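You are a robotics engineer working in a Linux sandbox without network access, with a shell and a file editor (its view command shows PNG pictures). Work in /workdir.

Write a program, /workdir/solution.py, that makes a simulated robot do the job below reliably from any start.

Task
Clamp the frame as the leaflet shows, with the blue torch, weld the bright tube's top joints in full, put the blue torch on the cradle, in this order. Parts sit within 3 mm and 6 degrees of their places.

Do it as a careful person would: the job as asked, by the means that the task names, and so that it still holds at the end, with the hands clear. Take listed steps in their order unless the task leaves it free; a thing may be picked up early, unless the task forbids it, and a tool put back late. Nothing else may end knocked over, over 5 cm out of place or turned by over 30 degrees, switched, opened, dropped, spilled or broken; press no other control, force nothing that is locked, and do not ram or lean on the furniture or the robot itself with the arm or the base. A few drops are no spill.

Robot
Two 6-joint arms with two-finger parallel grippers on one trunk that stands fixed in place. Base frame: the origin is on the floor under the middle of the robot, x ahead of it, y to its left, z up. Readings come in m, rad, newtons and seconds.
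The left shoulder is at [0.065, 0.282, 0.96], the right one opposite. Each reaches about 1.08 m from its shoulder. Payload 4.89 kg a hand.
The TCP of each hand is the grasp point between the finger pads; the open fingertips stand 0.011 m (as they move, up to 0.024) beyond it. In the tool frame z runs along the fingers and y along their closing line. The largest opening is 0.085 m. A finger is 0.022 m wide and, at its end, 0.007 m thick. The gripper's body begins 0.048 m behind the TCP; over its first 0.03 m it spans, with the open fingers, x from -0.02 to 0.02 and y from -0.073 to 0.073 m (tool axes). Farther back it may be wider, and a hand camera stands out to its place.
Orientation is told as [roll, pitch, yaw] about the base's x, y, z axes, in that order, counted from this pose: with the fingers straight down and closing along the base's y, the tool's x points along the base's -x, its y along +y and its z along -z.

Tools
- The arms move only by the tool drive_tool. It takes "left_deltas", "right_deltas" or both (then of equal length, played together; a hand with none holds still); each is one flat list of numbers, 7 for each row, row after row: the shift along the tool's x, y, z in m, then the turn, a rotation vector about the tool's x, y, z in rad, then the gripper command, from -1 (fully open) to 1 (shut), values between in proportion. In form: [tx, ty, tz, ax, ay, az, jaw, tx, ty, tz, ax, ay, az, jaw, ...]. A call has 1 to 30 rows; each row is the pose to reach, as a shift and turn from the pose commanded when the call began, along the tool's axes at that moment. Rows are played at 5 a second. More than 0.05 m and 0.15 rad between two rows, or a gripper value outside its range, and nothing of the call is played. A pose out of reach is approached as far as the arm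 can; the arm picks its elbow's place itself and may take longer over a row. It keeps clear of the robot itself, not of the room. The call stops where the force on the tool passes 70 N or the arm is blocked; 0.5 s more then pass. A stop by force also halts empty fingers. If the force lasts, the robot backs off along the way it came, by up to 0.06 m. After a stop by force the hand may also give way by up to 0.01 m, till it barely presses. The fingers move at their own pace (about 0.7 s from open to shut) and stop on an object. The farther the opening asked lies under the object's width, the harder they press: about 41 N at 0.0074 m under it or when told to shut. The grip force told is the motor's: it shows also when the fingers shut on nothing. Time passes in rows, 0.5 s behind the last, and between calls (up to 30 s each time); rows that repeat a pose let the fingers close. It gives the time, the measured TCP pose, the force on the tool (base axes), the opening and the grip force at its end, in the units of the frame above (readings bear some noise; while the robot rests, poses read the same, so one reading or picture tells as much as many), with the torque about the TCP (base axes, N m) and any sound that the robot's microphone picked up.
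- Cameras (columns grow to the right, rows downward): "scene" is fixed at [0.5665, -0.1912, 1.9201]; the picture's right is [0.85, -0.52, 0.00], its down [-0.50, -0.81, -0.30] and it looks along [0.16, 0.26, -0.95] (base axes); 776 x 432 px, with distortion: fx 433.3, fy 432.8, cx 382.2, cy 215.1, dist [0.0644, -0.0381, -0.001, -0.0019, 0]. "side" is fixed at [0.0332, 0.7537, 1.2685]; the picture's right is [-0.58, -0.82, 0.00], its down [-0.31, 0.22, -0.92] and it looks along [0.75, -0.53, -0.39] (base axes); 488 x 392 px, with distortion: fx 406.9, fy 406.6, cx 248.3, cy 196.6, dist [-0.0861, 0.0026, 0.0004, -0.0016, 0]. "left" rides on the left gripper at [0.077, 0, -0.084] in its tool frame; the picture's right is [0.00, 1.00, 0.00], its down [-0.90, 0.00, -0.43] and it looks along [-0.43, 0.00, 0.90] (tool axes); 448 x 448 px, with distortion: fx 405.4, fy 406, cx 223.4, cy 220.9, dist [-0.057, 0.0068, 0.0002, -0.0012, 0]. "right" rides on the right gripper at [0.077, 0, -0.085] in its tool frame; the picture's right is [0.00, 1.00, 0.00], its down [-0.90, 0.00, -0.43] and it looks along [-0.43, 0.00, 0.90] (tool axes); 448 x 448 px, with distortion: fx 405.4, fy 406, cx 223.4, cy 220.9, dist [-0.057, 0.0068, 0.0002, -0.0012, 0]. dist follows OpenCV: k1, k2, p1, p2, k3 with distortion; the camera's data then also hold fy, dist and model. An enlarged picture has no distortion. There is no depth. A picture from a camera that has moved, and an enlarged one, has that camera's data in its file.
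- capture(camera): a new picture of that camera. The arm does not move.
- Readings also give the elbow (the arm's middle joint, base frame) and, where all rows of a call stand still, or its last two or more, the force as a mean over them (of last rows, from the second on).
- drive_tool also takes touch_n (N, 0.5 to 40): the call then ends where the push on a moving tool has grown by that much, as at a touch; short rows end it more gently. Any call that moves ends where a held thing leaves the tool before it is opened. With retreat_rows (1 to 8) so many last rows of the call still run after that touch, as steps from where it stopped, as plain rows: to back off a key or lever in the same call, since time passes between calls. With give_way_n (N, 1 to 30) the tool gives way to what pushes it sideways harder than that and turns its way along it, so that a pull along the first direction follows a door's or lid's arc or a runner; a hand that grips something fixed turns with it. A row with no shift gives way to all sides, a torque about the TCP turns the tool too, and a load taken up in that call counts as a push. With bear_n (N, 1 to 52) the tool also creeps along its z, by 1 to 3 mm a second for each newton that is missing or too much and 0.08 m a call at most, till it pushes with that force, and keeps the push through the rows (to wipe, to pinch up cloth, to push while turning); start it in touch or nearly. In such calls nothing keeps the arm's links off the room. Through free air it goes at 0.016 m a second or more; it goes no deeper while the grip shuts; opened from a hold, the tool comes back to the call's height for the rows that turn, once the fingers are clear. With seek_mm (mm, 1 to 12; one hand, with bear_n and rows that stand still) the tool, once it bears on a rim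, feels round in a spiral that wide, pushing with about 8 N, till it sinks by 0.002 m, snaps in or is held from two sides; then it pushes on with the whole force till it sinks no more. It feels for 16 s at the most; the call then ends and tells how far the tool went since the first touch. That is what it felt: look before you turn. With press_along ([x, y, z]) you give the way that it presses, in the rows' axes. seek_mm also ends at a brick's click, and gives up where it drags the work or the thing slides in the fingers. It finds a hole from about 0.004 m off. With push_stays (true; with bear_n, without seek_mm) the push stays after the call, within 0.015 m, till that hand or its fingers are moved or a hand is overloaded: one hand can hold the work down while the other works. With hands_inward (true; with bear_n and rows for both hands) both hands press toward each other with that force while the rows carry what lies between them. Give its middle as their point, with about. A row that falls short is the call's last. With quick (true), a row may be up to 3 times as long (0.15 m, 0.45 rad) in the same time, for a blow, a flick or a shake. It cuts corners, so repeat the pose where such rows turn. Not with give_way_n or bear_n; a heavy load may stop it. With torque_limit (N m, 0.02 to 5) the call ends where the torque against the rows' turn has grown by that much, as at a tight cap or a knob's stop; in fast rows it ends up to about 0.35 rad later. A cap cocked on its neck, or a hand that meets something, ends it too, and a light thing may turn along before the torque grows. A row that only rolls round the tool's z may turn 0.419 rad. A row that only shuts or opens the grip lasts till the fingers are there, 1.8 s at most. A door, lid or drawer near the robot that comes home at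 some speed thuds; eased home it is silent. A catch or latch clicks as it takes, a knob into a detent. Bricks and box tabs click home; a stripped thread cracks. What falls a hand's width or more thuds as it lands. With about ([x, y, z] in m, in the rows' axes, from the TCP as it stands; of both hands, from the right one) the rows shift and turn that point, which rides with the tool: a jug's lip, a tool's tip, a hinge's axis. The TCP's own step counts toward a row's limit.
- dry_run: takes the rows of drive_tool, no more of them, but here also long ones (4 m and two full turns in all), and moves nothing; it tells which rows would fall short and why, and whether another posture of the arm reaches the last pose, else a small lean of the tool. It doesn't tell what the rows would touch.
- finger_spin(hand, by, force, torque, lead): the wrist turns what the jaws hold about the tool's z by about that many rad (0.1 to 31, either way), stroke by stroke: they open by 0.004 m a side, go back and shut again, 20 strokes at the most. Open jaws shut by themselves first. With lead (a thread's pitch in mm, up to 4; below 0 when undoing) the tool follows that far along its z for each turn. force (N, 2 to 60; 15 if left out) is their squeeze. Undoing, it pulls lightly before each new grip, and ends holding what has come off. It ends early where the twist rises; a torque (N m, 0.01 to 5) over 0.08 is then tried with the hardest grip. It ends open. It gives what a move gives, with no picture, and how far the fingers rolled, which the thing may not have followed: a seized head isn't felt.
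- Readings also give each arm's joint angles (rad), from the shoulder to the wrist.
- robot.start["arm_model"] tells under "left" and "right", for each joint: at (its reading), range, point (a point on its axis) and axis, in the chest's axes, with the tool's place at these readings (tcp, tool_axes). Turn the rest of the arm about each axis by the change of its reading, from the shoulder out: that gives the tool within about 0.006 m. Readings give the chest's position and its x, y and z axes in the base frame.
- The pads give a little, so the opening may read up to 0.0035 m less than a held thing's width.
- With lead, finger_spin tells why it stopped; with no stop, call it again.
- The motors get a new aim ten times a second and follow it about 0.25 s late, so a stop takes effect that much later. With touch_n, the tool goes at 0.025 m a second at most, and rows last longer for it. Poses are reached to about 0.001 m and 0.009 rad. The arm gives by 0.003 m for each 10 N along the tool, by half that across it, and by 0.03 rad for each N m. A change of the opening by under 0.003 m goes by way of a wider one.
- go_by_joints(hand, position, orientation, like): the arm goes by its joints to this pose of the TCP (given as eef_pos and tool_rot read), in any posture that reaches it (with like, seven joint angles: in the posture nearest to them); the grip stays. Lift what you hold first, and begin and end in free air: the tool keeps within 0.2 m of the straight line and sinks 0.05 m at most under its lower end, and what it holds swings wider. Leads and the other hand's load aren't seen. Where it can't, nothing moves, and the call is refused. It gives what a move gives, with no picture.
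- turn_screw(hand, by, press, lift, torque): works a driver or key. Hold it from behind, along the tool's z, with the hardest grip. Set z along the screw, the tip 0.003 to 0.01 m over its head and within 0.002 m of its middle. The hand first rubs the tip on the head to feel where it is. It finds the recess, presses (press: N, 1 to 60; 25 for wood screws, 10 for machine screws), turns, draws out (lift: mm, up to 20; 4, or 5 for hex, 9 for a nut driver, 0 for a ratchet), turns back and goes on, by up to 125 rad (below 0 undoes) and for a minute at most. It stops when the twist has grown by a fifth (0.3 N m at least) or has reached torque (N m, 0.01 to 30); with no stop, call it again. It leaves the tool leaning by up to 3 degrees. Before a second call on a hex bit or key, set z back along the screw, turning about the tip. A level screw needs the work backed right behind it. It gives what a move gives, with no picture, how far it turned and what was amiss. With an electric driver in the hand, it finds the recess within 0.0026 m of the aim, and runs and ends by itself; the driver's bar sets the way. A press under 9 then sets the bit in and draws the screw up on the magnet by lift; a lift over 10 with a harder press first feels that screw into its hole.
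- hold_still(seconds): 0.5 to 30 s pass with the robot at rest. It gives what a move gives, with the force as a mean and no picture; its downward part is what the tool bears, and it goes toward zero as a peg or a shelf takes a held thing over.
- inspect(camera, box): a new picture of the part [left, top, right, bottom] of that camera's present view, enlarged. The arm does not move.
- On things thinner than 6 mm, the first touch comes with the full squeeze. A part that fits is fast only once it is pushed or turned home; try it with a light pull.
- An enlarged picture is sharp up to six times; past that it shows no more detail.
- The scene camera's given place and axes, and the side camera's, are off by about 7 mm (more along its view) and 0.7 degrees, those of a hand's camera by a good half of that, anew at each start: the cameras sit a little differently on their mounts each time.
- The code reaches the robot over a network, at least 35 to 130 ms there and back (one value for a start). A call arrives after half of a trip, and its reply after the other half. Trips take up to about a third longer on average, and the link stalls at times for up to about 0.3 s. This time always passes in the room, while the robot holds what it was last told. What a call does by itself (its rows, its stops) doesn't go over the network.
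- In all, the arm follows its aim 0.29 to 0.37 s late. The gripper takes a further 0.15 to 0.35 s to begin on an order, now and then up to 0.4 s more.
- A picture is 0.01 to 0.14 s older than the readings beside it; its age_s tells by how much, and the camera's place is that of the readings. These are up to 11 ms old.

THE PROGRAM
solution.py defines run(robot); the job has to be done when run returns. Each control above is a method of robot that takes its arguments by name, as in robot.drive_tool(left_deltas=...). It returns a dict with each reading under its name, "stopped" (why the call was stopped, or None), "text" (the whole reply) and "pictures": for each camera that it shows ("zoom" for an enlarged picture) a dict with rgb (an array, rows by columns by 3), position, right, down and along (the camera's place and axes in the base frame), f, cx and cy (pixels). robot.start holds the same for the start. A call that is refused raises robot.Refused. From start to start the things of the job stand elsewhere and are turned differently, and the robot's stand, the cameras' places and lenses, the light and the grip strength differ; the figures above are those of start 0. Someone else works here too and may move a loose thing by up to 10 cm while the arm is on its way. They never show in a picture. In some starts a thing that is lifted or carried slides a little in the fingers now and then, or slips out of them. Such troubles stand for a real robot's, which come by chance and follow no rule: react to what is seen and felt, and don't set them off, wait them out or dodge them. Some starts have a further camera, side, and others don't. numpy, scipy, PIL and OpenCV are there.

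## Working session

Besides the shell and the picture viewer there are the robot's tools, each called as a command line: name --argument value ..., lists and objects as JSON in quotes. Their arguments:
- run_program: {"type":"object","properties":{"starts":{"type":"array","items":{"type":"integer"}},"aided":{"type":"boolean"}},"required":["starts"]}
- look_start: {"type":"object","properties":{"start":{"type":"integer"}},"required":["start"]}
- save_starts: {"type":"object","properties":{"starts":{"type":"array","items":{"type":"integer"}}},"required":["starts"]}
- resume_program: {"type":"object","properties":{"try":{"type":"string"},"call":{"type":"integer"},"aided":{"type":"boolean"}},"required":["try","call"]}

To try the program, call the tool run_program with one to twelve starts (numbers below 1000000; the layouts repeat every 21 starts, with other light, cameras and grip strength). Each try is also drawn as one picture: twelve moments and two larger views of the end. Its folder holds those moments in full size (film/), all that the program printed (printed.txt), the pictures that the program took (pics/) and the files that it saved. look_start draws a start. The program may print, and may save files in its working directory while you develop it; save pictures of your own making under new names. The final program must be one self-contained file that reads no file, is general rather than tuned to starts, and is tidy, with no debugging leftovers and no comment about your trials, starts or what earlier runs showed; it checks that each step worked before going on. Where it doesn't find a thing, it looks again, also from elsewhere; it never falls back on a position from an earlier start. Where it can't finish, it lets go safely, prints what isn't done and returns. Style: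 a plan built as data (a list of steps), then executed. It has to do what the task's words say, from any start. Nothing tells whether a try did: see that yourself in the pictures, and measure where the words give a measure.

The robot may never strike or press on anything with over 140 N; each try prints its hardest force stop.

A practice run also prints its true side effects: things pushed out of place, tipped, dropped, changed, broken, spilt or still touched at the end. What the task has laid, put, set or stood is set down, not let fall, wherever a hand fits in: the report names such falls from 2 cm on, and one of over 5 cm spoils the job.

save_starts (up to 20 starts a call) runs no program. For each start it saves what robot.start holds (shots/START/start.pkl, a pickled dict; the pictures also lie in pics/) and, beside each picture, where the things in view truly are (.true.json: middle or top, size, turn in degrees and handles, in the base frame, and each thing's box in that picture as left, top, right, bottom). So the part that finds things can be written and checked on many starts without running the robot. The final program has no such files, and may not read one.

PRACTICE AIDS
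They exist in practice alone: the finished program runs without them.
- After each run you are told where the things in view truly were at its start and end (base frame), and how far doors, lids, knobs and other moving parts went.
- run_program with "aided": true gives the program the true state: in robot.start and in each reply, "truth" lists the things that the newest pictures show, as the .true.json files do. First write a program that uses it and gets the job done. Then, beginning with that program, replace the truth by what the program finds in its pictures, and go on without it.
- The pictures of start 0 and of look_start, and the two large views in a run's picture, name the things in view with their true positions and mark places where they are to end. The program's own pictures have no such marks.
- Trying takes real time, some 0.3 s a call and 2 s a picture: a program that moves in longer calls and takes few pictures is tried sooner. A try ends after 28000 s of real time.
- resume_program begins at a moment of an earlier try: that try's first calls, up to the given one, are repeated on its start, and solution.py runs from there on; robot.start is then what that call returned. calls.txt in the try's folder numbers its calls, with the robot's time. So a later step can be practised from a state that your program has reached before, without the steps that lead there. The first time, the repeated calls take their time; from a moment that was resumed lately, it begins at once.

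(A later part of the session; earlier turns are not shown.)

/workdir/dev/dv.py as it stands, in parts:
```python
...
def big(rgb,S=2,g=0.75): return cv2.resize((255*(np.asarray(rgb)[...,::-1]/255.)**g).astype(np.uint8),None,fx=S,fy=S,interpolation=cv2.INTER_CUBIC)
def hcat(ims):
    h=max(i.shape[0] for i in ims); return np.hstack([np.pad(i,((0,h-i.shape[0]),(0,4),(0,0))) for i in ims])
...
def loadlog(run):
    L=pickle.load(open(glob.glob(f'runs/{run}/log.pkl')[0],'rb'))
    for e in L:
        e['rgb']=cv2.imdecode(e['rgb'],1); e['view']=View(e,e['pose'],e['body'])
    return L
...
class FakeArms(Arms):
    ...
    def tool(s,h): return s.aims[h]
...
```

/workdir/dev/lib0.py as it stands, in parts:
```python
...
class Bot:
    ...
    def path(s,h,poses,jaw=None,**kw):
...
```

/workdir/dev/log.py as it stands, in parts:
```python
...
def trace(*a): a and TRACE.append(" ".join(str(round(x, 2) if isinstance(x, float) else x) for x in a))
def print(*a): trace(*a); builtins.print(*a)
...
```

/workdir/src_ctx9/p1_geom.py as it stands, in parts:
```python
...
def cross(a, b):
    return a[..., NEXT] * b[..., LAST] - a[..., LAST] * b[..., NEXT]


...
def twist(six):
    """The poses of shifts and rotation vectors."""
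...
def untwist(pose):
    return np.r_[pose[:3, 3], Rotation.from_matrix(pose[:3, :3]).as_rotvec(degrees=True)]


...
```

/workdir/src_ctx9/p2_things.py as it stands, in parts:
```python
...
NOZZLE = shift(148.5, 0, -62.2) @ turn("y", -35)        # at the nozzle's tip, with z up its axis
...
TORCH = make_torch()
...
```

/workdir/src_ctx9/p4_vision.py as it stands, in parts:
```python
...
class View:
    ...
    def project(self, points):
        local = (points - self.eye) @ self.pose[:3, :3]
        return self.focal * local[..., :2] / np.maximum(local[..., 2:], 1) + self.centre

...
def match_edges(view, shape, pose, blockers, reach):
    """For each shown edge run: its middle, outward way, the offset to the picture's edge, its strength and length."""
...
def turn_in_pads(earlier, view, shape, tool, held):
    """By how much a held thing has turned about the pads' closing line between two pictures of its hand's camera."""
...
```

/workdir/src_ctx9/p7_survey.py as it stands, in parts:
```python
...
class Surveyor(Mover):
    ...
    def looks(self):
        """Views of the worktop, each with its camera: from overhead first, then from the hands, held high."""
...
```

View /workdir/m1.png

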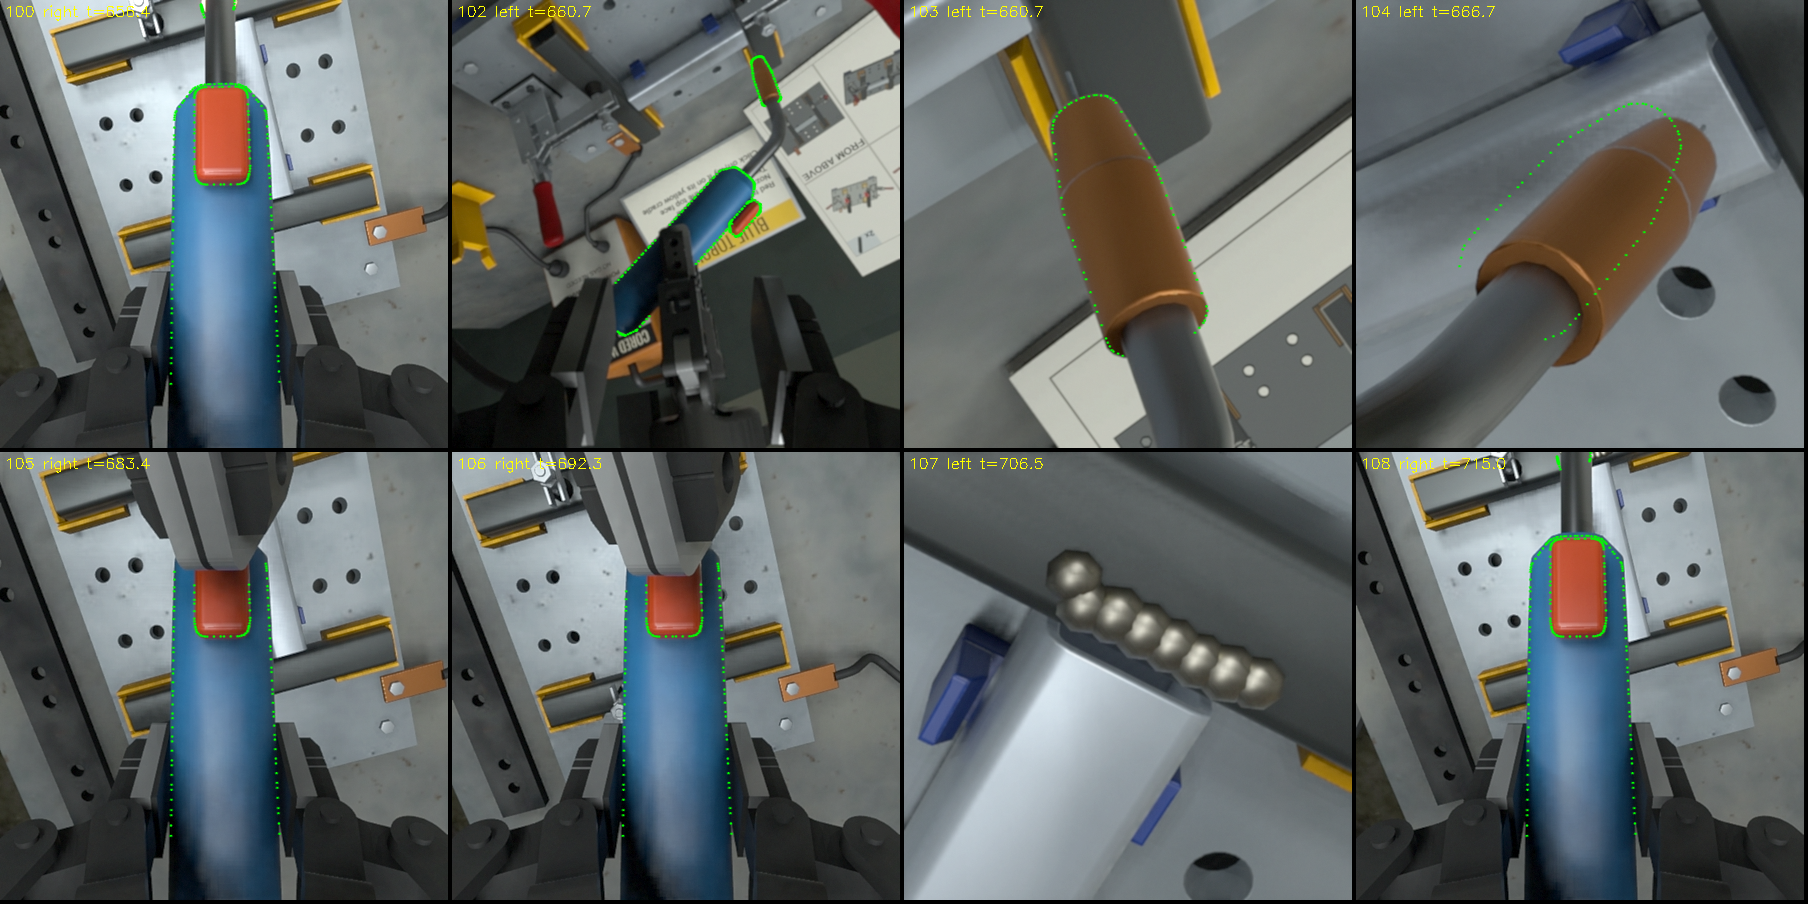

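```bash
cd /workdir; sed -n 150,256p src/p4_vision.py; python3 - <<'EOF'
exec(open('dev/dv.py').read())
L=loadlog('032_start71'); ims=[]
held=L[105]['loads']['right'][1]
for n in (105,106,108,113,114):
    print(n, turn_in_pads(L[100]['view'],L[n]['view'],TORCH.shape,L[n]['tools']['right'],held))
for n in (100,105,106,108):
    ims.append(big(L[n]['rgb'][0:330,150:300],3,.75))
cv2.imwrite('m1.png',hcat(ims))
EOF
```

```text
    result = least_squares(misses, np.zeros(4 + spreads.size), loss="soft_l1", f_scale=2.0)
    return *unpack(result.x), 0.5 * np.sqrt(np.mean(result.fun[spreads.size:] ** 2))


# Shapes are fitted to the edges in the views.

def edge_runs(view, shape, pose, blockers):
    """A shape's edge runs that a view shows: their numbers, outward ways and whether they are tinted outline."""
    numbers, outward, outline = shape.visible(apply(inv(pose), view.eye))
    middles = apply(pose, shape.runs[numbers].mean(1))
    shown = view.shows(middles + 2 * unit(view.eye - middles), blockers)
    return numbers[shown], outward[shown], outline[shown] & shape.hues[numbers[shown]].any(1)


def contrast(inner, outer, hues, tinted):
    """How well colours on two sides of an edge bear it out; 1 and more is a clear edge."""
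    ratio = np.abs(np.log((inner.sum(-1) + 30) / (outer.sum(-1) + 30))) / 0.1
    if not hues.any():
        return ratio
    drop = np.maximum(((inner - outer) * hues).sum(-1), 0) / (0.1 * (inner * np.abs(hues)).sum(-1) + 5)
    return np.where(tinted, drop, ratio * (tint(outer, hues) > 0.2))


def match_edges(view, shape, pose, blockers, reach):
    """For each shown edge run: its middle, outward way, the offset to the picture's edge, its strength and length."""
    numbers, outward, tinted = edge_runs(view, shape, pose, blockers)
    points, outward = apply(pose, shape.runs[numbers]), outward @ pose[:3, :3].T
    pitch = max(0.5 * view.pixel_size(pose[:3, 3]), reach / 16)
    count = int(reach / pitch) + 2
    steps = np.arange(-count - 3, count + 4) * pitch
    probes = points[:, :, None] + steps[:, None] * outward[:, None, None]
    profiles = ndimage.uniform_filter1d(lookup(view.image, view.project(probes)).mean(1), 3, axis=1)
    strength = contrast(profiles[:, :-4], profiles[:, 4:], shape.hues[numbers, None], tinted[:, None])
    slope = strength[:, 1:-1]
    peaks = (slope >= strength[:, :-2]) & (slope >= strength[:, 2:])
    best = (np.sqrt(slope) * peaks * np.exp(-0.5 * (steps[3:-3] / reach) ** 2)).argmax(1)
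    before, top, after = (strength[np.arange(len(best)), best + k] for k in range(3))
    offsets = steps[3:-3][best] + pitch * np.clip(0.5 * (after - before) / (2 * top - before - after + 1e-6), -1, 1)
    return points.mean(1), outward, offsets, np.minimum(top, 1) * peaks.any(1), shape.lengths[numbers], tinted


@dataclass
class Fit:
    pose: np.ndarray
    support: float      # share of the shown edges that the pictures bear out, in the worst direction
    length: float       # length of the shown edges
    spread: np.ndarray  # standard deviations along and about the axes of the prior


def fit(views, shape, pose, blockers, slack, axes=None, reaches=(4, 2.5, 1.5, 1, 0.8)):
    """Refine a pose. Slack gives the likely error of the first pose along and about the axes."""
    axes = np.eye(3) if axes is None else axes[:3, :3]
    moved = np.zeros(6)
    for reach in reaches:
        middles, outward, offsets, strengths, lengths, tinted = map(np.concatenate, zip(
            *(match_edges(view, shape, pose, blockers, reach) for view in views)))
        centre = apply(pose, shape.middle)
        levers = np.c_[outward @ axes, np.radians(cross(middles - centre, outward) @ axes)]
        noise = max(0.3, reach / 4, *(0.5 * view.pixel_size(centre) for view in views))
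        trust = strengths * np.minimum(lengths, 6) / 6 * np.where(tinted | (reach < 2) | ~shape.hues.any(), 1, 0.1)
        step = np.zeros(6)
        for scale in (3, 2, 1, 1):
            weights = trust / (1 + ((offsets - levers @ step) / (scale * noise)) ** 2) / noise ** 2
            normal = levers.T * weights @ levers + np.diag(np.power(slack, -2.0))
            step = np.linalg.solve(normal, levers.T @ (weights * offsets) - moved / np.square(slack))
        moved += step
        pose = shift(*centre) @ twist(np.r_[axes @ step[:3], axes @ step[3:]]) @ shift(*-centre) @ pose
    borne = strengths * np.exp(-0.5 * ((offsets - levers @ step) / (1.5 * noise)) ** 2)
    telling = lengths[:, None] * (outward @ pose[:3, :3]) ** 2
    shares = (borne @ telling + 15 * borne @ lengths / max(lengths.sum(), 1)) / (telling.sum(0) + 15)
    return Fit(pose, shares.min(), lengths.sum(), np.sqrt(np.diag(inv(normal))))


def rank_poses(views, shape, pose, options, blockers, width=1.5):
    """Poses near a pose, sorted by how well the views bear out the shape's edges there."""
    total = np.zeros(len(options))
    for view in views:
        numbers, outward, tinted = edge_runs(view, shape, pose, blockers)
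        image = blur(view.image, max(0.5 * width / view.pixel_size(pose[:3, 3]), 0.6))
        inner, outer = (lookup(image, view.project(
            (shape.runs[numbers].mean(1) + side * width * outward) @ options[:, :3, :3].transpose(0, 2, 1) + options[:, None, :3, 3]))
            for side in (-1, 1))
        strength = contrast(inner, outer, shape.hues[numbers], tinted)
        weights = shape.lengths[numbers] * np.where(np.abs(shape.along[numbers, 0]) < 0.5, 2, 1) * (1 + 2 * tinted)
        total += (strength / (strength + 2)) @ weights
    return options[np.argsort(-total)]


def search(views, shape, pose, blockers, slack, axes=None):
    """Fit a shape whose pose may be off by up to about twice the slack."""
    middle = shift(*apply(pose, shape.middle))
    middle[:3, :3] = np.eye(3) if axes is None else axes[:3, :3]
    steps = np.repeat([1.5, np.degrees(1.5 / shape.radius)], 3)
    counts = np.minimum(2 * (slack / steps), 8).astype(int) * (slack > steps)
    while np.prod(2 * counts + 1) > 6000:
        counts[counts.argmax()] -= 1
    grids = [np.linspace(-2 * s, 2 * s, 2 * count + 1) if count else [0] for s, count in zip(slack, counts)]
    options = middle @ twist(np.array(list(itertools.product(*grids)))) @ inv(middle) @ pose
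    starts = [pose]
    for option in rank_poses(views, shape, pose, options, blockers)[:60]:
        if len(starts) < 4 and all(norm(apply(option, shape.corners) - apply(s, shape.corners), axis=1).max() > 3 for s in starts):
            starts.append(option)
    return max((fit(views, shape, start, blockers, slack, axes, (2.5, 1.5, 1, 0.8)) for start in starts),
               key=lambda found: found.support)


105 0.5499999999999687
106 0.44999999999997087
108 1.0499999999999687
113 -0.10000000000002807
114 -0.5500000000000265
```

View /workdir/m1.png

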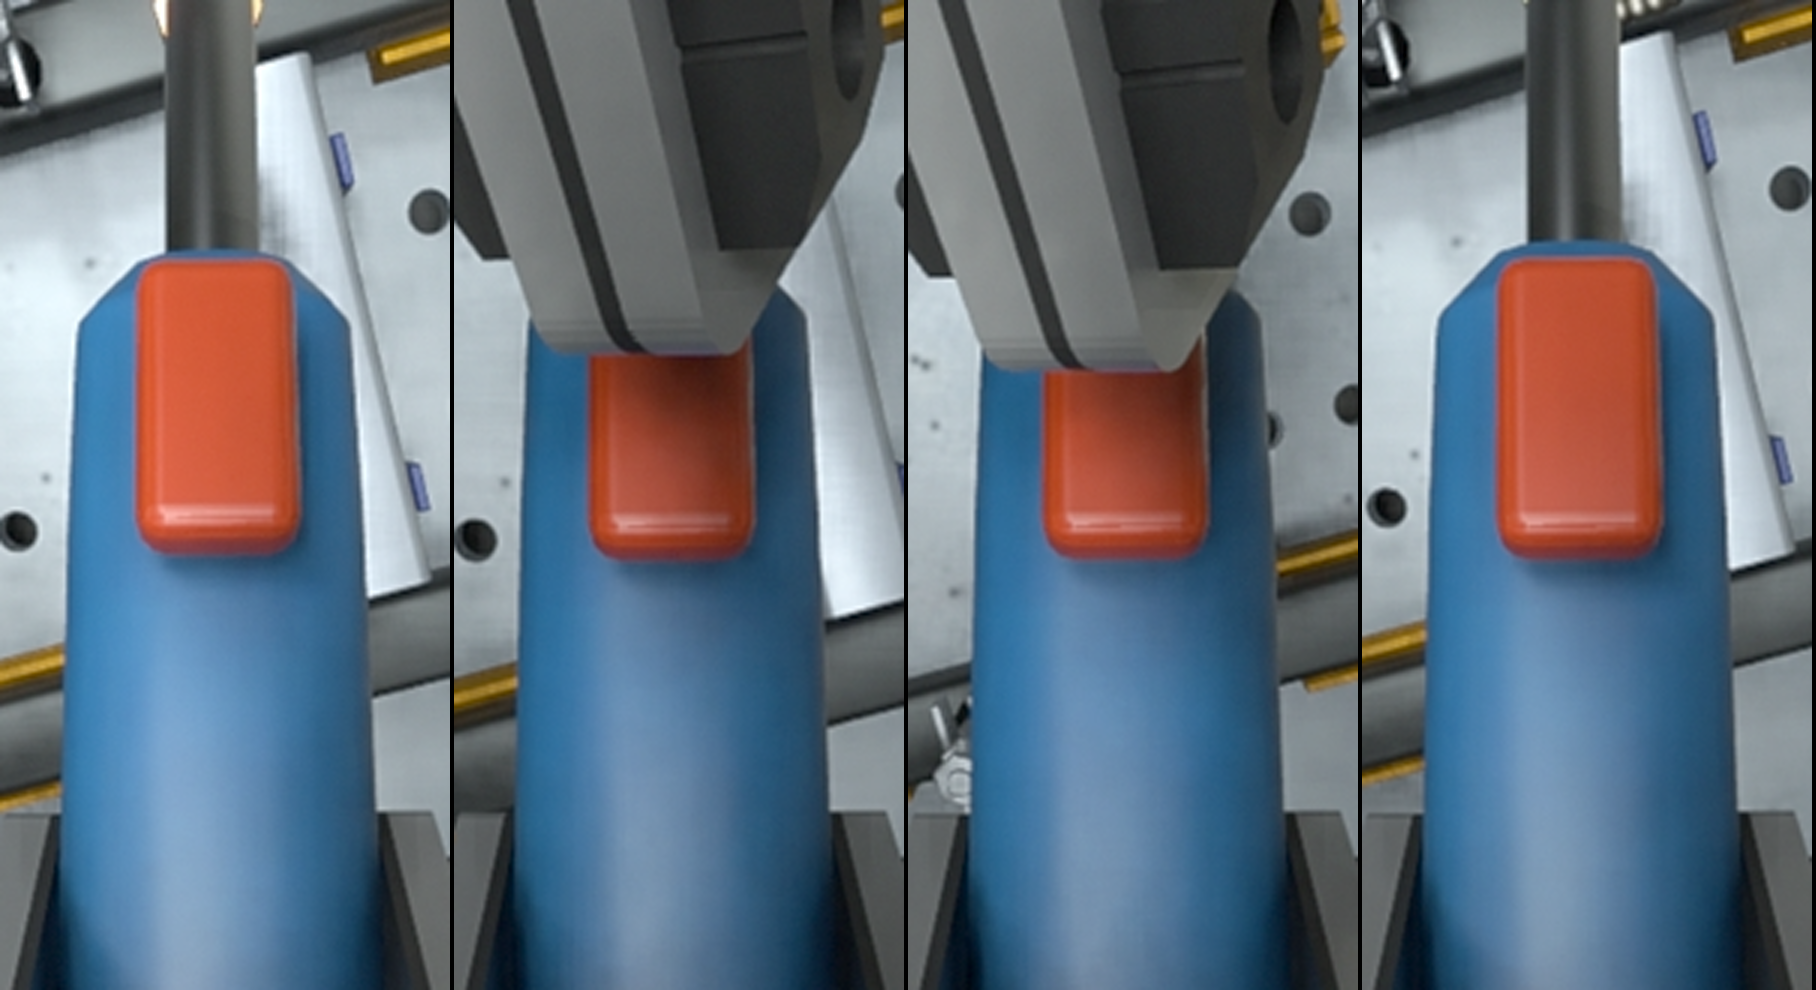

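```bash
cd /workdir; cat > dev/t_slide.py <<'EOF'
exec(open('dev/dv.py').read())
def slide_in_pads2(earlier, view, shape, tool, held):
    then = copy.copy(view)
    then.image = earlier.image
    middles, outward, after, strengths, lengths, tinted = match_edges(view, shape, tool @ held, (), 3)
    _, _, before, earlier_strengths, _, _ = match_edges(then, shape, tool @ held, (), 3)
    levers = np.c_[outward @ tool[:3, :3], np.radians(cross(middles - tool[:3, 3], outward) @ tool[:3, :3])]
    trust, step = lengths / 6 * tinted * np.minimum(strengths, earlier_strengths) ** 2, np.zeros(6)
    for noise in (0.5, 0.3, 0.2, 0.1, 0.1, 0.1):
        weights = trust / (noise ** 2 + (after - before - levers @ step) ** 2) * (1 / (1 + ((after - before - levers @ step) / (4 * noise)) ** 2))
        step = np.linalg.solve(levers.T * weights @ levers + np.diag(np.power(SL, -2.0)), levers.T @ (weights * (after - before)))
    return twist(step)
SL=(1, 0.3, 1, 0.3, 3, 0.3)
def nozzle_move(d, held): return untwist(inv(held@NOZZLE)@d@held@NOZZLE)[:3]
import os
for run in sorted(glob.glob('runs/032_*')+glob.glob('runs/026_*')):
    if not os.path.exists(run+'/log.pkl'): continue
    L=loadlog(run[5:]); looks=[]
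    for n,e in enumerate(L):
        if not e['tag'].startswith('weld'): continue
        h=next((h for h,l in e['loads'].items() if l),None)
        if e['camera']!=h or e['points'] is not None: continue
        if L[n+1]['t']==e['t'] and L[n+1]['camera']==h: looks.append([n]); 
        elif looks: looks[-1].append(n)
    prev=None
    for g in looks:
        if len(g)<2: continue
        e=L[g[1]]; h=e['camera']; held=e['loads'][h][1]; out=f'{run[5:]:12} {g[0]:3}'
        for n in g[1:3]:
            d=slide_in_pads2(L[g[0]]['view'],L[n]['view'],TORCH.shape,L[n]['tools'][h],held)
            out+=f"  old {turn_in_pads(L[g[0]]['view'],L[n]['view'],TORCH.shape,L[n]['tools'][h],held):5.2f} new {untwist(d)[4]:5.2f} "+' '.join(f'{x:5.1f}' for x in nozzle_move(d,held))+' |'
        if prev:
            d=slide_in_pads2(L[prev[0]]['view'],L[g[0]]['view'],TORCH.shape,L[g[0]]['tools'][h],prev[1])
            out+='  since last: own '+' '.join(f'{x:5.1f}' for x in nozzle_move(d,prev[1]))+' measured '+' '.join(f'{x:5.1f}' for x in nozzle_move(held@inv(prev[1]),prev[1]))
        prev=(g[0],held); print(out)
EOF
timeout 550 python3 dev/t_slide.py
```

```text
026_start11  122  old -0.05 new  0.01  -0.1   0.1  -0.1 |  old -0.10 new -0.13   0.3  -0.2   0.2 |
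026_start11  130  old -0.05 new -0.22   0.6   0.1   0.6 |  old -6.00 new -2.99   8.0   0.2   2.8 |  since last: own   0.2  -0.3   0.0 measured   0.9  -0.4   0.1
026_start11  138  old  0.15 new -0.47   1.3  -0.4   1.0 |  old  0.05 new -0.30   0.8  -0.4   0.6 |  since last: own   7.5   0.3   2.6 measured   9.5   0.1   4.2
026_start12  112  old -0.10 new -0.12   0.3   0.0   0.3 |  old  0.05 new  0.03  -0.1  -0.0   0.0 |
026_start12  120  old  0.10 new  0.25  -0.7   0.1  -0.5 |  old  0.25 new  0.45  -1.2  -0.3  -1.0 |  since last: own   1.6  -0.3   1.4 measured   0.7   0.8   0.2
026_start13  125  old -0.05 new  0.01  -0.1   0.3   0.1 |  old -0.00 new  0.08  -0.3   0.1  -0.1 |
026_start13  133  old -0.15 new -0.03   0.1   0.2  -0.0 |  old  0.10 new -0.07   0.3  -0.5   0.1 |  since last: own   0.7   0.1   0.8 measured   0.9  -0.4   0.3
026_start14  102  old -0.25 new -0.19  -0.6  -0.0  -0.5 |  old -0.20 new -0.07  -0.3   0.2  -0.5 |
026_start14  110  old -0.10 new -0.00  -0.1   0.1  -0.2 |  old -0.15 new -0.07  -0.2   0.2  -0.2 |  since last: own   1.0   0.4   0.6 measured   1.0   1.4   0.6
026_start15  113  old -0.05 new  0.03  -0.3  -0.1   0.1 |  old  0.05 new  0.03  -0.2  -0.2   0.1 |
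026_start15  121  old  0.10 new  0.02  -0.1  -0.1   0.1 |  old  0.15 new -0.16   0.5  -0.6   0.3 |  since last: own   0.4  -0.1   0.3 measured   1.1   0.2   0.7
026_start16   99  old -0.00 new -0.04   0.1   0.1   0.1 |  old -0.15 new -0.16   0.3  -0.0   0.3 |
026_start16  107  old  0.05 new  0.10  -0.3   0.0  -0.2 |  old -0.15 new -0.30   0.9  -0.4   0.7 |  since last: own   0.7  -0.6   0.7 measured   0.8   0.3   0.3
026_start17  112  old  0.20 new  0.07  -0.4   0.1  -0.0 |  old  0.20 new  0.04  -0.3  -0.2   0.0 |
026_start17  120  old -0.10 new -0.02  -0.0   0.1   0.0 |  old  0.05 new -0.11   0.3  -0.4   0.2 |  since last: own   0.4  -0.0   0.4 measured  -0.1  -0.1   0.7
026_start18  100  old -0.40 new -0.51  -1.4  -0.1  -0.9 |  old -0.30 new -0.18  -0.5  -0.1  -0.7 |
026_start18  108  old -0.05 new -0.16  -0.5  -0.1  -0.3 |  old -0.50 new -0.28  -0.8  -0.1  -0.8 |  since last: own  -0.5   0.3   0.4 measured   0.1  -0.1   0.2
032_start63  106  old  0.20 new  0.08   0.2  -0.6   0.1 |  old -0.05 new -0.21  -0.6  -0.3  -0.3 |
032_start63  114  old -0.10 new -0.11  -0.3  -0.2  -0.2 |  old -0.15 new  0.07   0.1   0.1   0.1 |  since last: own   1.3  -0.2   1.0 measured   0.9  -0.3   0.5
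032_start64  102  old -0.25 new -0.16  -0.6   0.3  -0.6 |  old -0.45 new -0.29  -1.0   0.5  -0.9 |
032_start64  110  old -0.15 new -0.13  -0.4  -0.0  -0.2 |  old  0.05 new  0.05   0.1   0.4  -0.1 |  since last: own   0.8   0.2   0.4 measured   0.0  -0.7  -0.0
032_start65  118  old -0.40 new -0.41   1.0  -0.1   0.7 |  old -0.40 new -0.40   1.0  -0.2   0.7 |
032_start65  126  old -0.05 new -0.07   0.2  -0.0   0.1 |  old -0.15 new -0.17   0.5  -0.6   0.4 |  since last: own   0.9  -0.4   0.7 measured   0.7  -1.0   0.4
032_start66  106  old  0.05 new -0.05  -0.1   0.2   0.3 |  old  0.20 new  0.19  -0.7   0.0  -0.2 |
032_start66  114  old -0.15 new -0.05   0.1   0.3   0.1 |  old  0.10 new  0.21  -0.5   0.1  -0.4 |  since last: own   0.3   0.1   0.3 measured   0.5   1.0   0.1
032_start67  123  old -0.20 new -0.08   0.1   0.3   0.1 |  old -0.25 new -0.10   0.2   0.3   0.1 |
032_start67  131  old -0.10 new -0.05   0.1   0.1   0.1 |  old  0.10 new -0.01   0.0  -0.1  -0.0 |  since last: own   0.8   0.3   0.5 measured   0.9   0.1   0.5
032_start68  100  old -0.60 new -0.49  -1.4   0.1  -1.0 |  old -0.50 new -0.35  -1.0   0.2  -0.8 |
032_start68  108  old -0.40 new -0.26  -0.8  -0.0  -0.5 |  old -0.20 new -0.18  -0.5   0.1  -0.3 |  since last: own   0.7  -0.0   0.7 measured   1.0  -0.3   0.4
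032_start69  117  old -0.15 new  0.07   0.1  -0.1  -0.1 |  old -0.20 new -0.15  -0.4   0.3  -0.2 |
032_start69  125  old -0.15 new -0.19  -0.5  -0.1  -0.3 |  old -0.10 new  0.16   0.4  -0.1   0.2 |  since last: own   0.5   0.1   0.3 measured   0.0   0.2  -0.0
032_start70  102  old -0.15 new -0.08  -0.1  -0.1   0.2 |  old  0.85 new  1.00  -2.7  -0.5  -1.7 |
032_start70  110  old -0.20 new -0.20   0.5   0.2   0.3 |  old  0.15 new  0.17  -0.4  -0.0  -0.3 |  since last: own  -1.9  -0.3  -1.2 measured  -1.8  -0.5  -1.2
032_start70  118  old -0.05 new -0.04   0.1  -0.3   0.1 |  old  0.80 new  0.79  -2.1   0.1  -1.3 |  since last: own   1.0   0.2   0.6 measured  -0.1   1.2  -0.5
032_start71  100  old  0.55 new  1.75   3.9   0.2   2.7 |  old  0.45 new  2.43   5.6   0.2   3.3 |
032_start71  108  old -0.40 new -1.41  -3.8   0.4  -2.2 |  old -0.40 new -0.37  -1.2   0.6  -1.1 |  since last: own   5.3  -0.3   3.6 measured   6.3  -0.8   4.2
032_start71  116  old  0.10 new  0.84   2.0  -0.4   1.1 |  old  0.10 new  0.77   1.9  -0.5   1.1 |  since last: own   9.8   0.3   7.2 measured  11.0  -0.2   7.8
032_start73  130  old -0.25 new -0.28  -0.8   0.1  -0.6 |  old -0.65 new -0.84  -2.3   0.2  -1.4 |
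032_start73  138  old -0.40 new -0.16  -0.4   0.0  -0.5 |  old -1.20 new -1.08  -2.9   0.1  -1.9 |  since last: own  10.5   0.1   8.0 measured  12.0   0.5   8.6
032_start82  109  old -0.00 new  0.01  -0.1   0.1   0.1 |  old  0.15 new  0.15  -0.5   0.1  -0.2 |
032_start82  117  old  0.20 new  0.25  -0.7  -0.1  -0.5 |  old  0.05 new  0.25  -0.7  -0.3  -0.6 |  since last: own   1.8   0.2   1.4 measured   0.4  -0.3   0.5
032_start83  164  old -0.10 new -0.11   0.2   0.1   0.2 |  old -0.10 new -0.12   0.1   0.1   0.3 |
032_start83  172  old -0.05 new -0.04   0.0  -0.1   0.1 |  old -0.00 new  0.15  -0.5  -0.1  -0.3 |  since last: own   1.1  -0.3   0.8 measured   1.1   0.4   1.5
```

```bash
cd /workdir; python3 - <<'EOF'
exec(open('dev/dv.py').read())
L=loadlog('032_start71'); ims=[]
for a,b in ((100,105),(108,113),(108,114),(116,121)):
    view=L[b]['view']; tool=L[b]['tools']['right']; held=L[b]['loads']['right'][1]
    then=copy.copy(view); then.image=L[a]['view'].image
    m,o,after,s,l,t=match_edges(view,TORCH.shape,tool@held,(),3); _,_,before,s0,_,_=match_edges(then,TORCH.shape,tool@held,(),3)
    im=big(L[b]['rgb'],2,.75)
    for p,q,w in zip(view.project(m),view.project(m+10*(after-before)[:,None]*o),t*np.minimum(s,s0)**2):
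        if w>0.05:
            cv2.line(im,tuple((2*p).astype(int).tolist()),tuple((2*q).astype(int).tolist()),(0,int(255*w),int(255*(1-w))),1,cv2.LINE_AA); cv2.circle(im,tuple((2*p).astype(int).tolist()),2,(0,255,255),-1)
    ims.append(im[100:850,250:650])
cv2.imwrite('m1.png',hcat(ims))
EOF
```

```text
(no output)
```

View /workdir/m1.png

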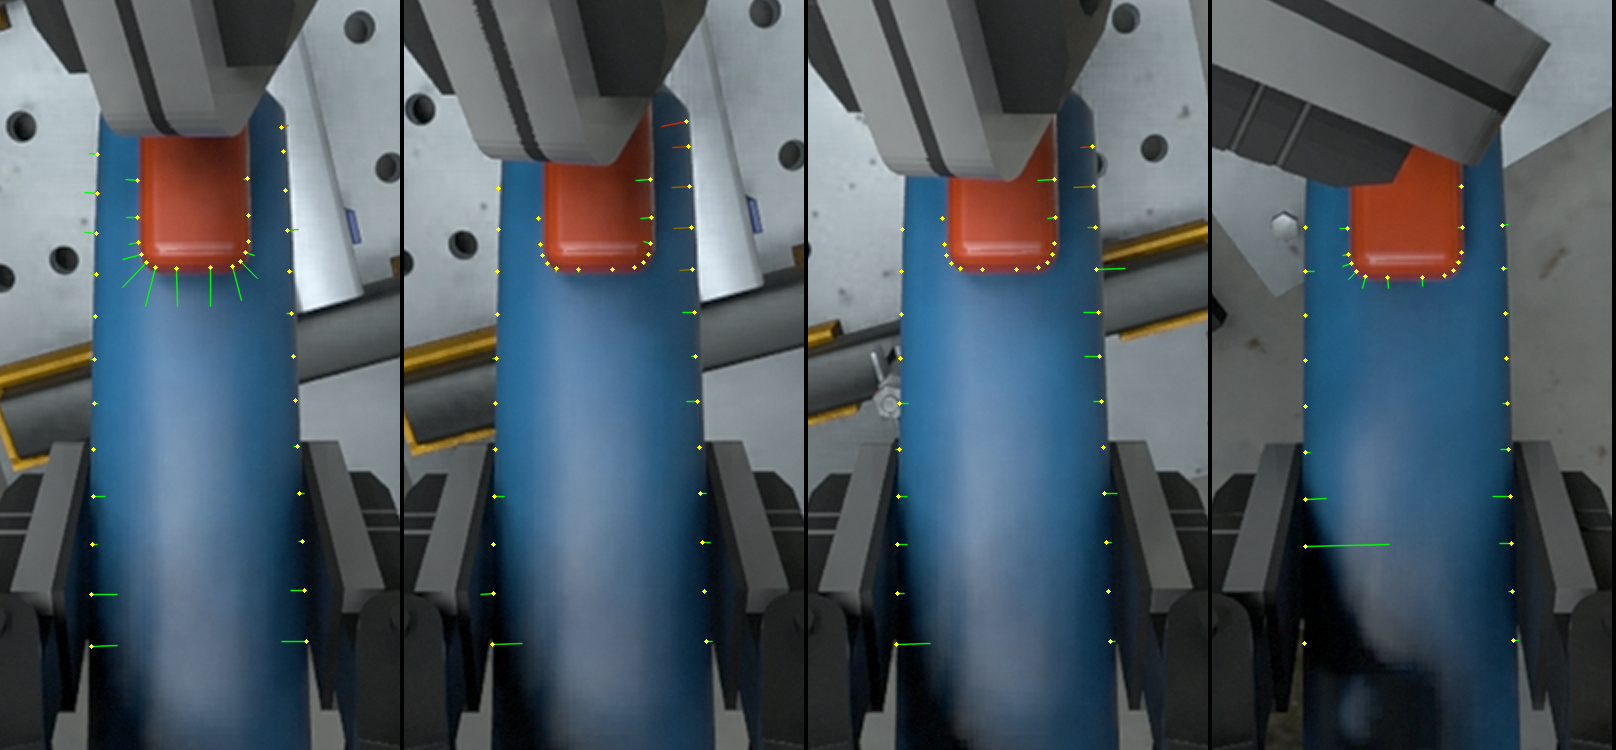

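```bash
cd /workdir; for d in runs/02[0-9]_* runs/03[0-2]_*; do [ -f $d/trace.txt ] || continue; g=$(grep -c "^  grip " $d/trace.txt); s=$(grep -c "leaves the\|left the\|slip" $d/trace.txt); t=$(grep -c "torch transfer" $d/trace.txt); echo -n "$(basename $d) picks $g slips $s torch $t; "; done; echo; grep -h -B6 "left the\|slip" runs/032_start{73,83}/trace.txt | grep -v "off aim" | cut -c1-190 | grep "grip\|left the\|slip\|transfer"
```

```text
020_start0 picks 0 slips 0 torch 0; 021_start0 picks 0 slips 0 torch 0; 022_start1 picks 10 slips 0 torch 1; 022_start2 picks 10 slips 0 torch 0; 022_start3 picks 9 slips 0 torch 1; 022_start4 picks 10 slips 0 torch 0; 022_start5 picks 8 slips 0 torch 1; 022_start6 picks 13 slips 2 torch 1; 023_start4 picks 0 slips 0 torch 0; 024_start2 picks 0 slips 0 torch 0; 025_start21 picks 9 slips 2 torch 1; 025_start22 picks 12 slips 2 torch 1; 025_start23 picks 11 slips 0 torch 2; 025_start24 picks 10 slips 0 torch 1; 025_start25 picks 11 slips 2 torch 1; 025_start26 picks 8 slips 0 torch 1; 025_start27 picks 10 slips 2 torch 1; 025_start28 picks 10 slips 0 torch 1; 025_start29 picks 8 slips 0 torch 1; 025_start30 picks 9 slips 2 torch 1; 025_start4 picks 9 slips 0 torch 1; 026_start10 picks 6 slips 0 torch 0; 026_start11 picks 11 slips 0 torch 1; 026_start12 picks 10 slips 0 torch 1; 026_start13 picks 11 slips 0 torch 1; 026_start14 picks 8 slips 0 torch 1; 026_start15 picks 8 slips 0 torch 1; 026_start16 picks 8 slips 0 torch 1; 026_start17 picks 9 slips 0 torch 1; 026_start18 picks 8 slips 0 torch 1; 026_start19 picks 4 slips 0 torch 0; 026_start20 picks 8 slips 0 torch 0; 031_start20 picks 1 slips 0 torch 0; 032_start63 picks 8 slips 0 torch 1; 032_start64 picks 8 slips 0 torch 1; 032_start65 picks 10 slips 0 torch 1; 032_start66 picks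 9 slips 0 torch 1; 032_start67 picks 9 slips 0 torch 1; 032_start68 picks 8 slips 0 torch 1; 032_start69 picks 9 slips 0 torch 1; 032_start70 picks 8 slips 0 torch 1; 032_start71 picks 8 slips 0 torch 1; 032_start73 picks 11 slips 4 torch 1; 032_start82 picks 9 slips 0 torch 1; 032_start83 picks 16 slips 8 torch 1; 
  transfer left final 3.4 36.2 45.2 [  3.    0.   36.2 180.    0.    0. ]
  grip 36.1 [-0.3 -0.5  0. ] [0.01, 0.03, 0.0] [-0.2  -0.17  0.04 -0.11 -0.3  -0.19]
   [drive_tool t=352.6] stopped in row 23 (left hand): the held thing left the tool; the commanded pose is now the measured one
seat the near left nest: stopped in row 23 (left hand): the held thing left the tool; the commanded pose is now the measured one
  transfer left final 2.7 25.0 41.0 [ 12.     0.    24.13   0.   180.     0.  ]
  grip 25.0 [-0.1 -0.5  0.4] [-0.02, -0.16, 0.0] [ 0.03  1.28 -1.64  0.39 -0.1  -0.31]
   [drive_tool t=516.5] stopped in row 6 (left hand): the held thing left the tool; the commanded pose is now the measured one
lay the right beam in its nests: stopped in row 6 (left hand): the held thing left the tool; the commanded pose is now the measured one
  transfer right stage 2.7 36.2 52.2 [   5.99    0.     26.94 -179.32   -0.     15.69]
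  grip 37.8 [ 0.6  0.  -0.2] [0.0, -0.01, 0.03] [ 0.22 -0.17 -0.6  -0.   -0.12 -0.05]
   [drive_tool t=124.1] stopped in row 14 (right hand): the held thing left the tool; the commanded pose is now the measured one
seat the far left nest: stopped in row 14 (right hand): the held thing left the tool; the commanded pose is now the measured one
  transfer left final 2.0 36.2 52.2 [ -0.51   0.    29.89 179.32   0.    15.69]
  grip 35.9 [0.3 0.2 0.3] [0.0, 0.06, -0.02] [ 1.1   0.68  0.86 -0.17 -0.16 -0.18]
   [drive_tool t=167.6] stopped in row 4 (left hand): the held thing left the tool; the commanded pose is now the measured one
seat the far left nest: stopped in row 4 (left hand): the held thing left the tool; the commanded pose is now the measured one
  transfer right final 1.0 36.2 52.2 [   6.51    0.     29.89   -0.   -170.     -0.  ]
  grip 36.0 [0.1 0.1 2.4] [0.01, -0.01, 0.0] [ 1.24  0.14  0.33  0.27 -0.02  0.17]
   [drive_tool t=350.3] stopped in row 13 (right hand): the held thing left the tool; the commanded pose is now the measured one
seat the near left nest: stopped in row 13 (right hand): the held thing left the tool; the commanded pose is now the measured one
  transfer left final 1.7 25.0 41.0 [ 12.     0.    24.13   0.   180.     0.  ]
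  grip 24.6 [ 0.   0.4 -0.4] [0.01, -0.26, -0.01] [ 1.01 -0.91 -0.13  0.1   0.03  0.08]
   [drive_tool t=918.1] heard: thud | stopped in row 11 (left hand): the held thing left the tool; the commanded pose is now the measured one
lay the left beam in its nests: stopped in row 11 (left hand): the held thing left the tool; the commanded pose is now the measured one
```

```bash
cd /workdir; python3 - <<'EOF'
import glob,re,numpy as np
for d in sorted(glob.glob('runs/02[256]_*')+glob.glob('runs/032_*')):
    try: T=open(d+'/trace.txt').read().split('\n')
    except: continue
    step=''; ev=[]; n=0
    for l in T:
        if l.startswith('=='): step=l.split('  ')[0][3:]
        m=re.match(r'  load (\d) ([\d.]+) (\d+) \[(.*?)\]',l)
        if m:
            v=np.array(m[4].split(),float); n+=1
            torch='weld' in step or 'torch' in step
            if abs(v[4])>2.3 or np.hypot(v[0],v[2])>(4.5 if torch else 5): ev.append(('T' if torch else 'n' if 'nest' in step and 'beam' not in step else 'b')+'(%.0f,%.0f|%.0f°)'%(v[0],v[2],v[4]))
        if 'left the tool' in l and l.startswith('   ['): ev.append('OUT')
    if ev: print(d[5:],n,' '.join(ev))
EOF
```

```text
022_start1 18 b(4,-0|-12°) T(1,0|-3°) T(1,-1|-4°) T(2,1|-4°)
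022_start3 13 T(2,4|0°)
022_start5 24 n(-2,5|0°)
022_start6 31 OUT n(-3,0|-2°) T(-1,-0|5°) T(-3,5|-1°)
025_start21 13 OUT
025_start22 15 b(-1,-8|-0°) b(-1,-9|-1°) OUT T(-4,4|1°) T(-4,5|2°)
025_start25 17 OUT T(2,1|-4°)
025_start27 11 OUT
025_start30 11 n(2,11|-0°) OUT
026_start11 15 T(2,3|-4°)
026_start12 12 b(-1,3|4°)
026_start18 10 b(3,-0|-5°)
026_start20 8 b(-2,-6|-5°)
032_start67 12 b(3,-0|-3°)
032_start69 16 n(-2,1|3°) n(1,1|-3°) T(-0,1|4°)
032_start71 11 T(-1,0|3°) T(-2,2|5°)
032_start73 12 n(-11,-5|13°) OUT OUT T(-2,1|5°)
032_start83 15 OUT OUT OUT n(-2,1|8°) b(-1,9|-3°) b(-2,15|0°) OUT
```

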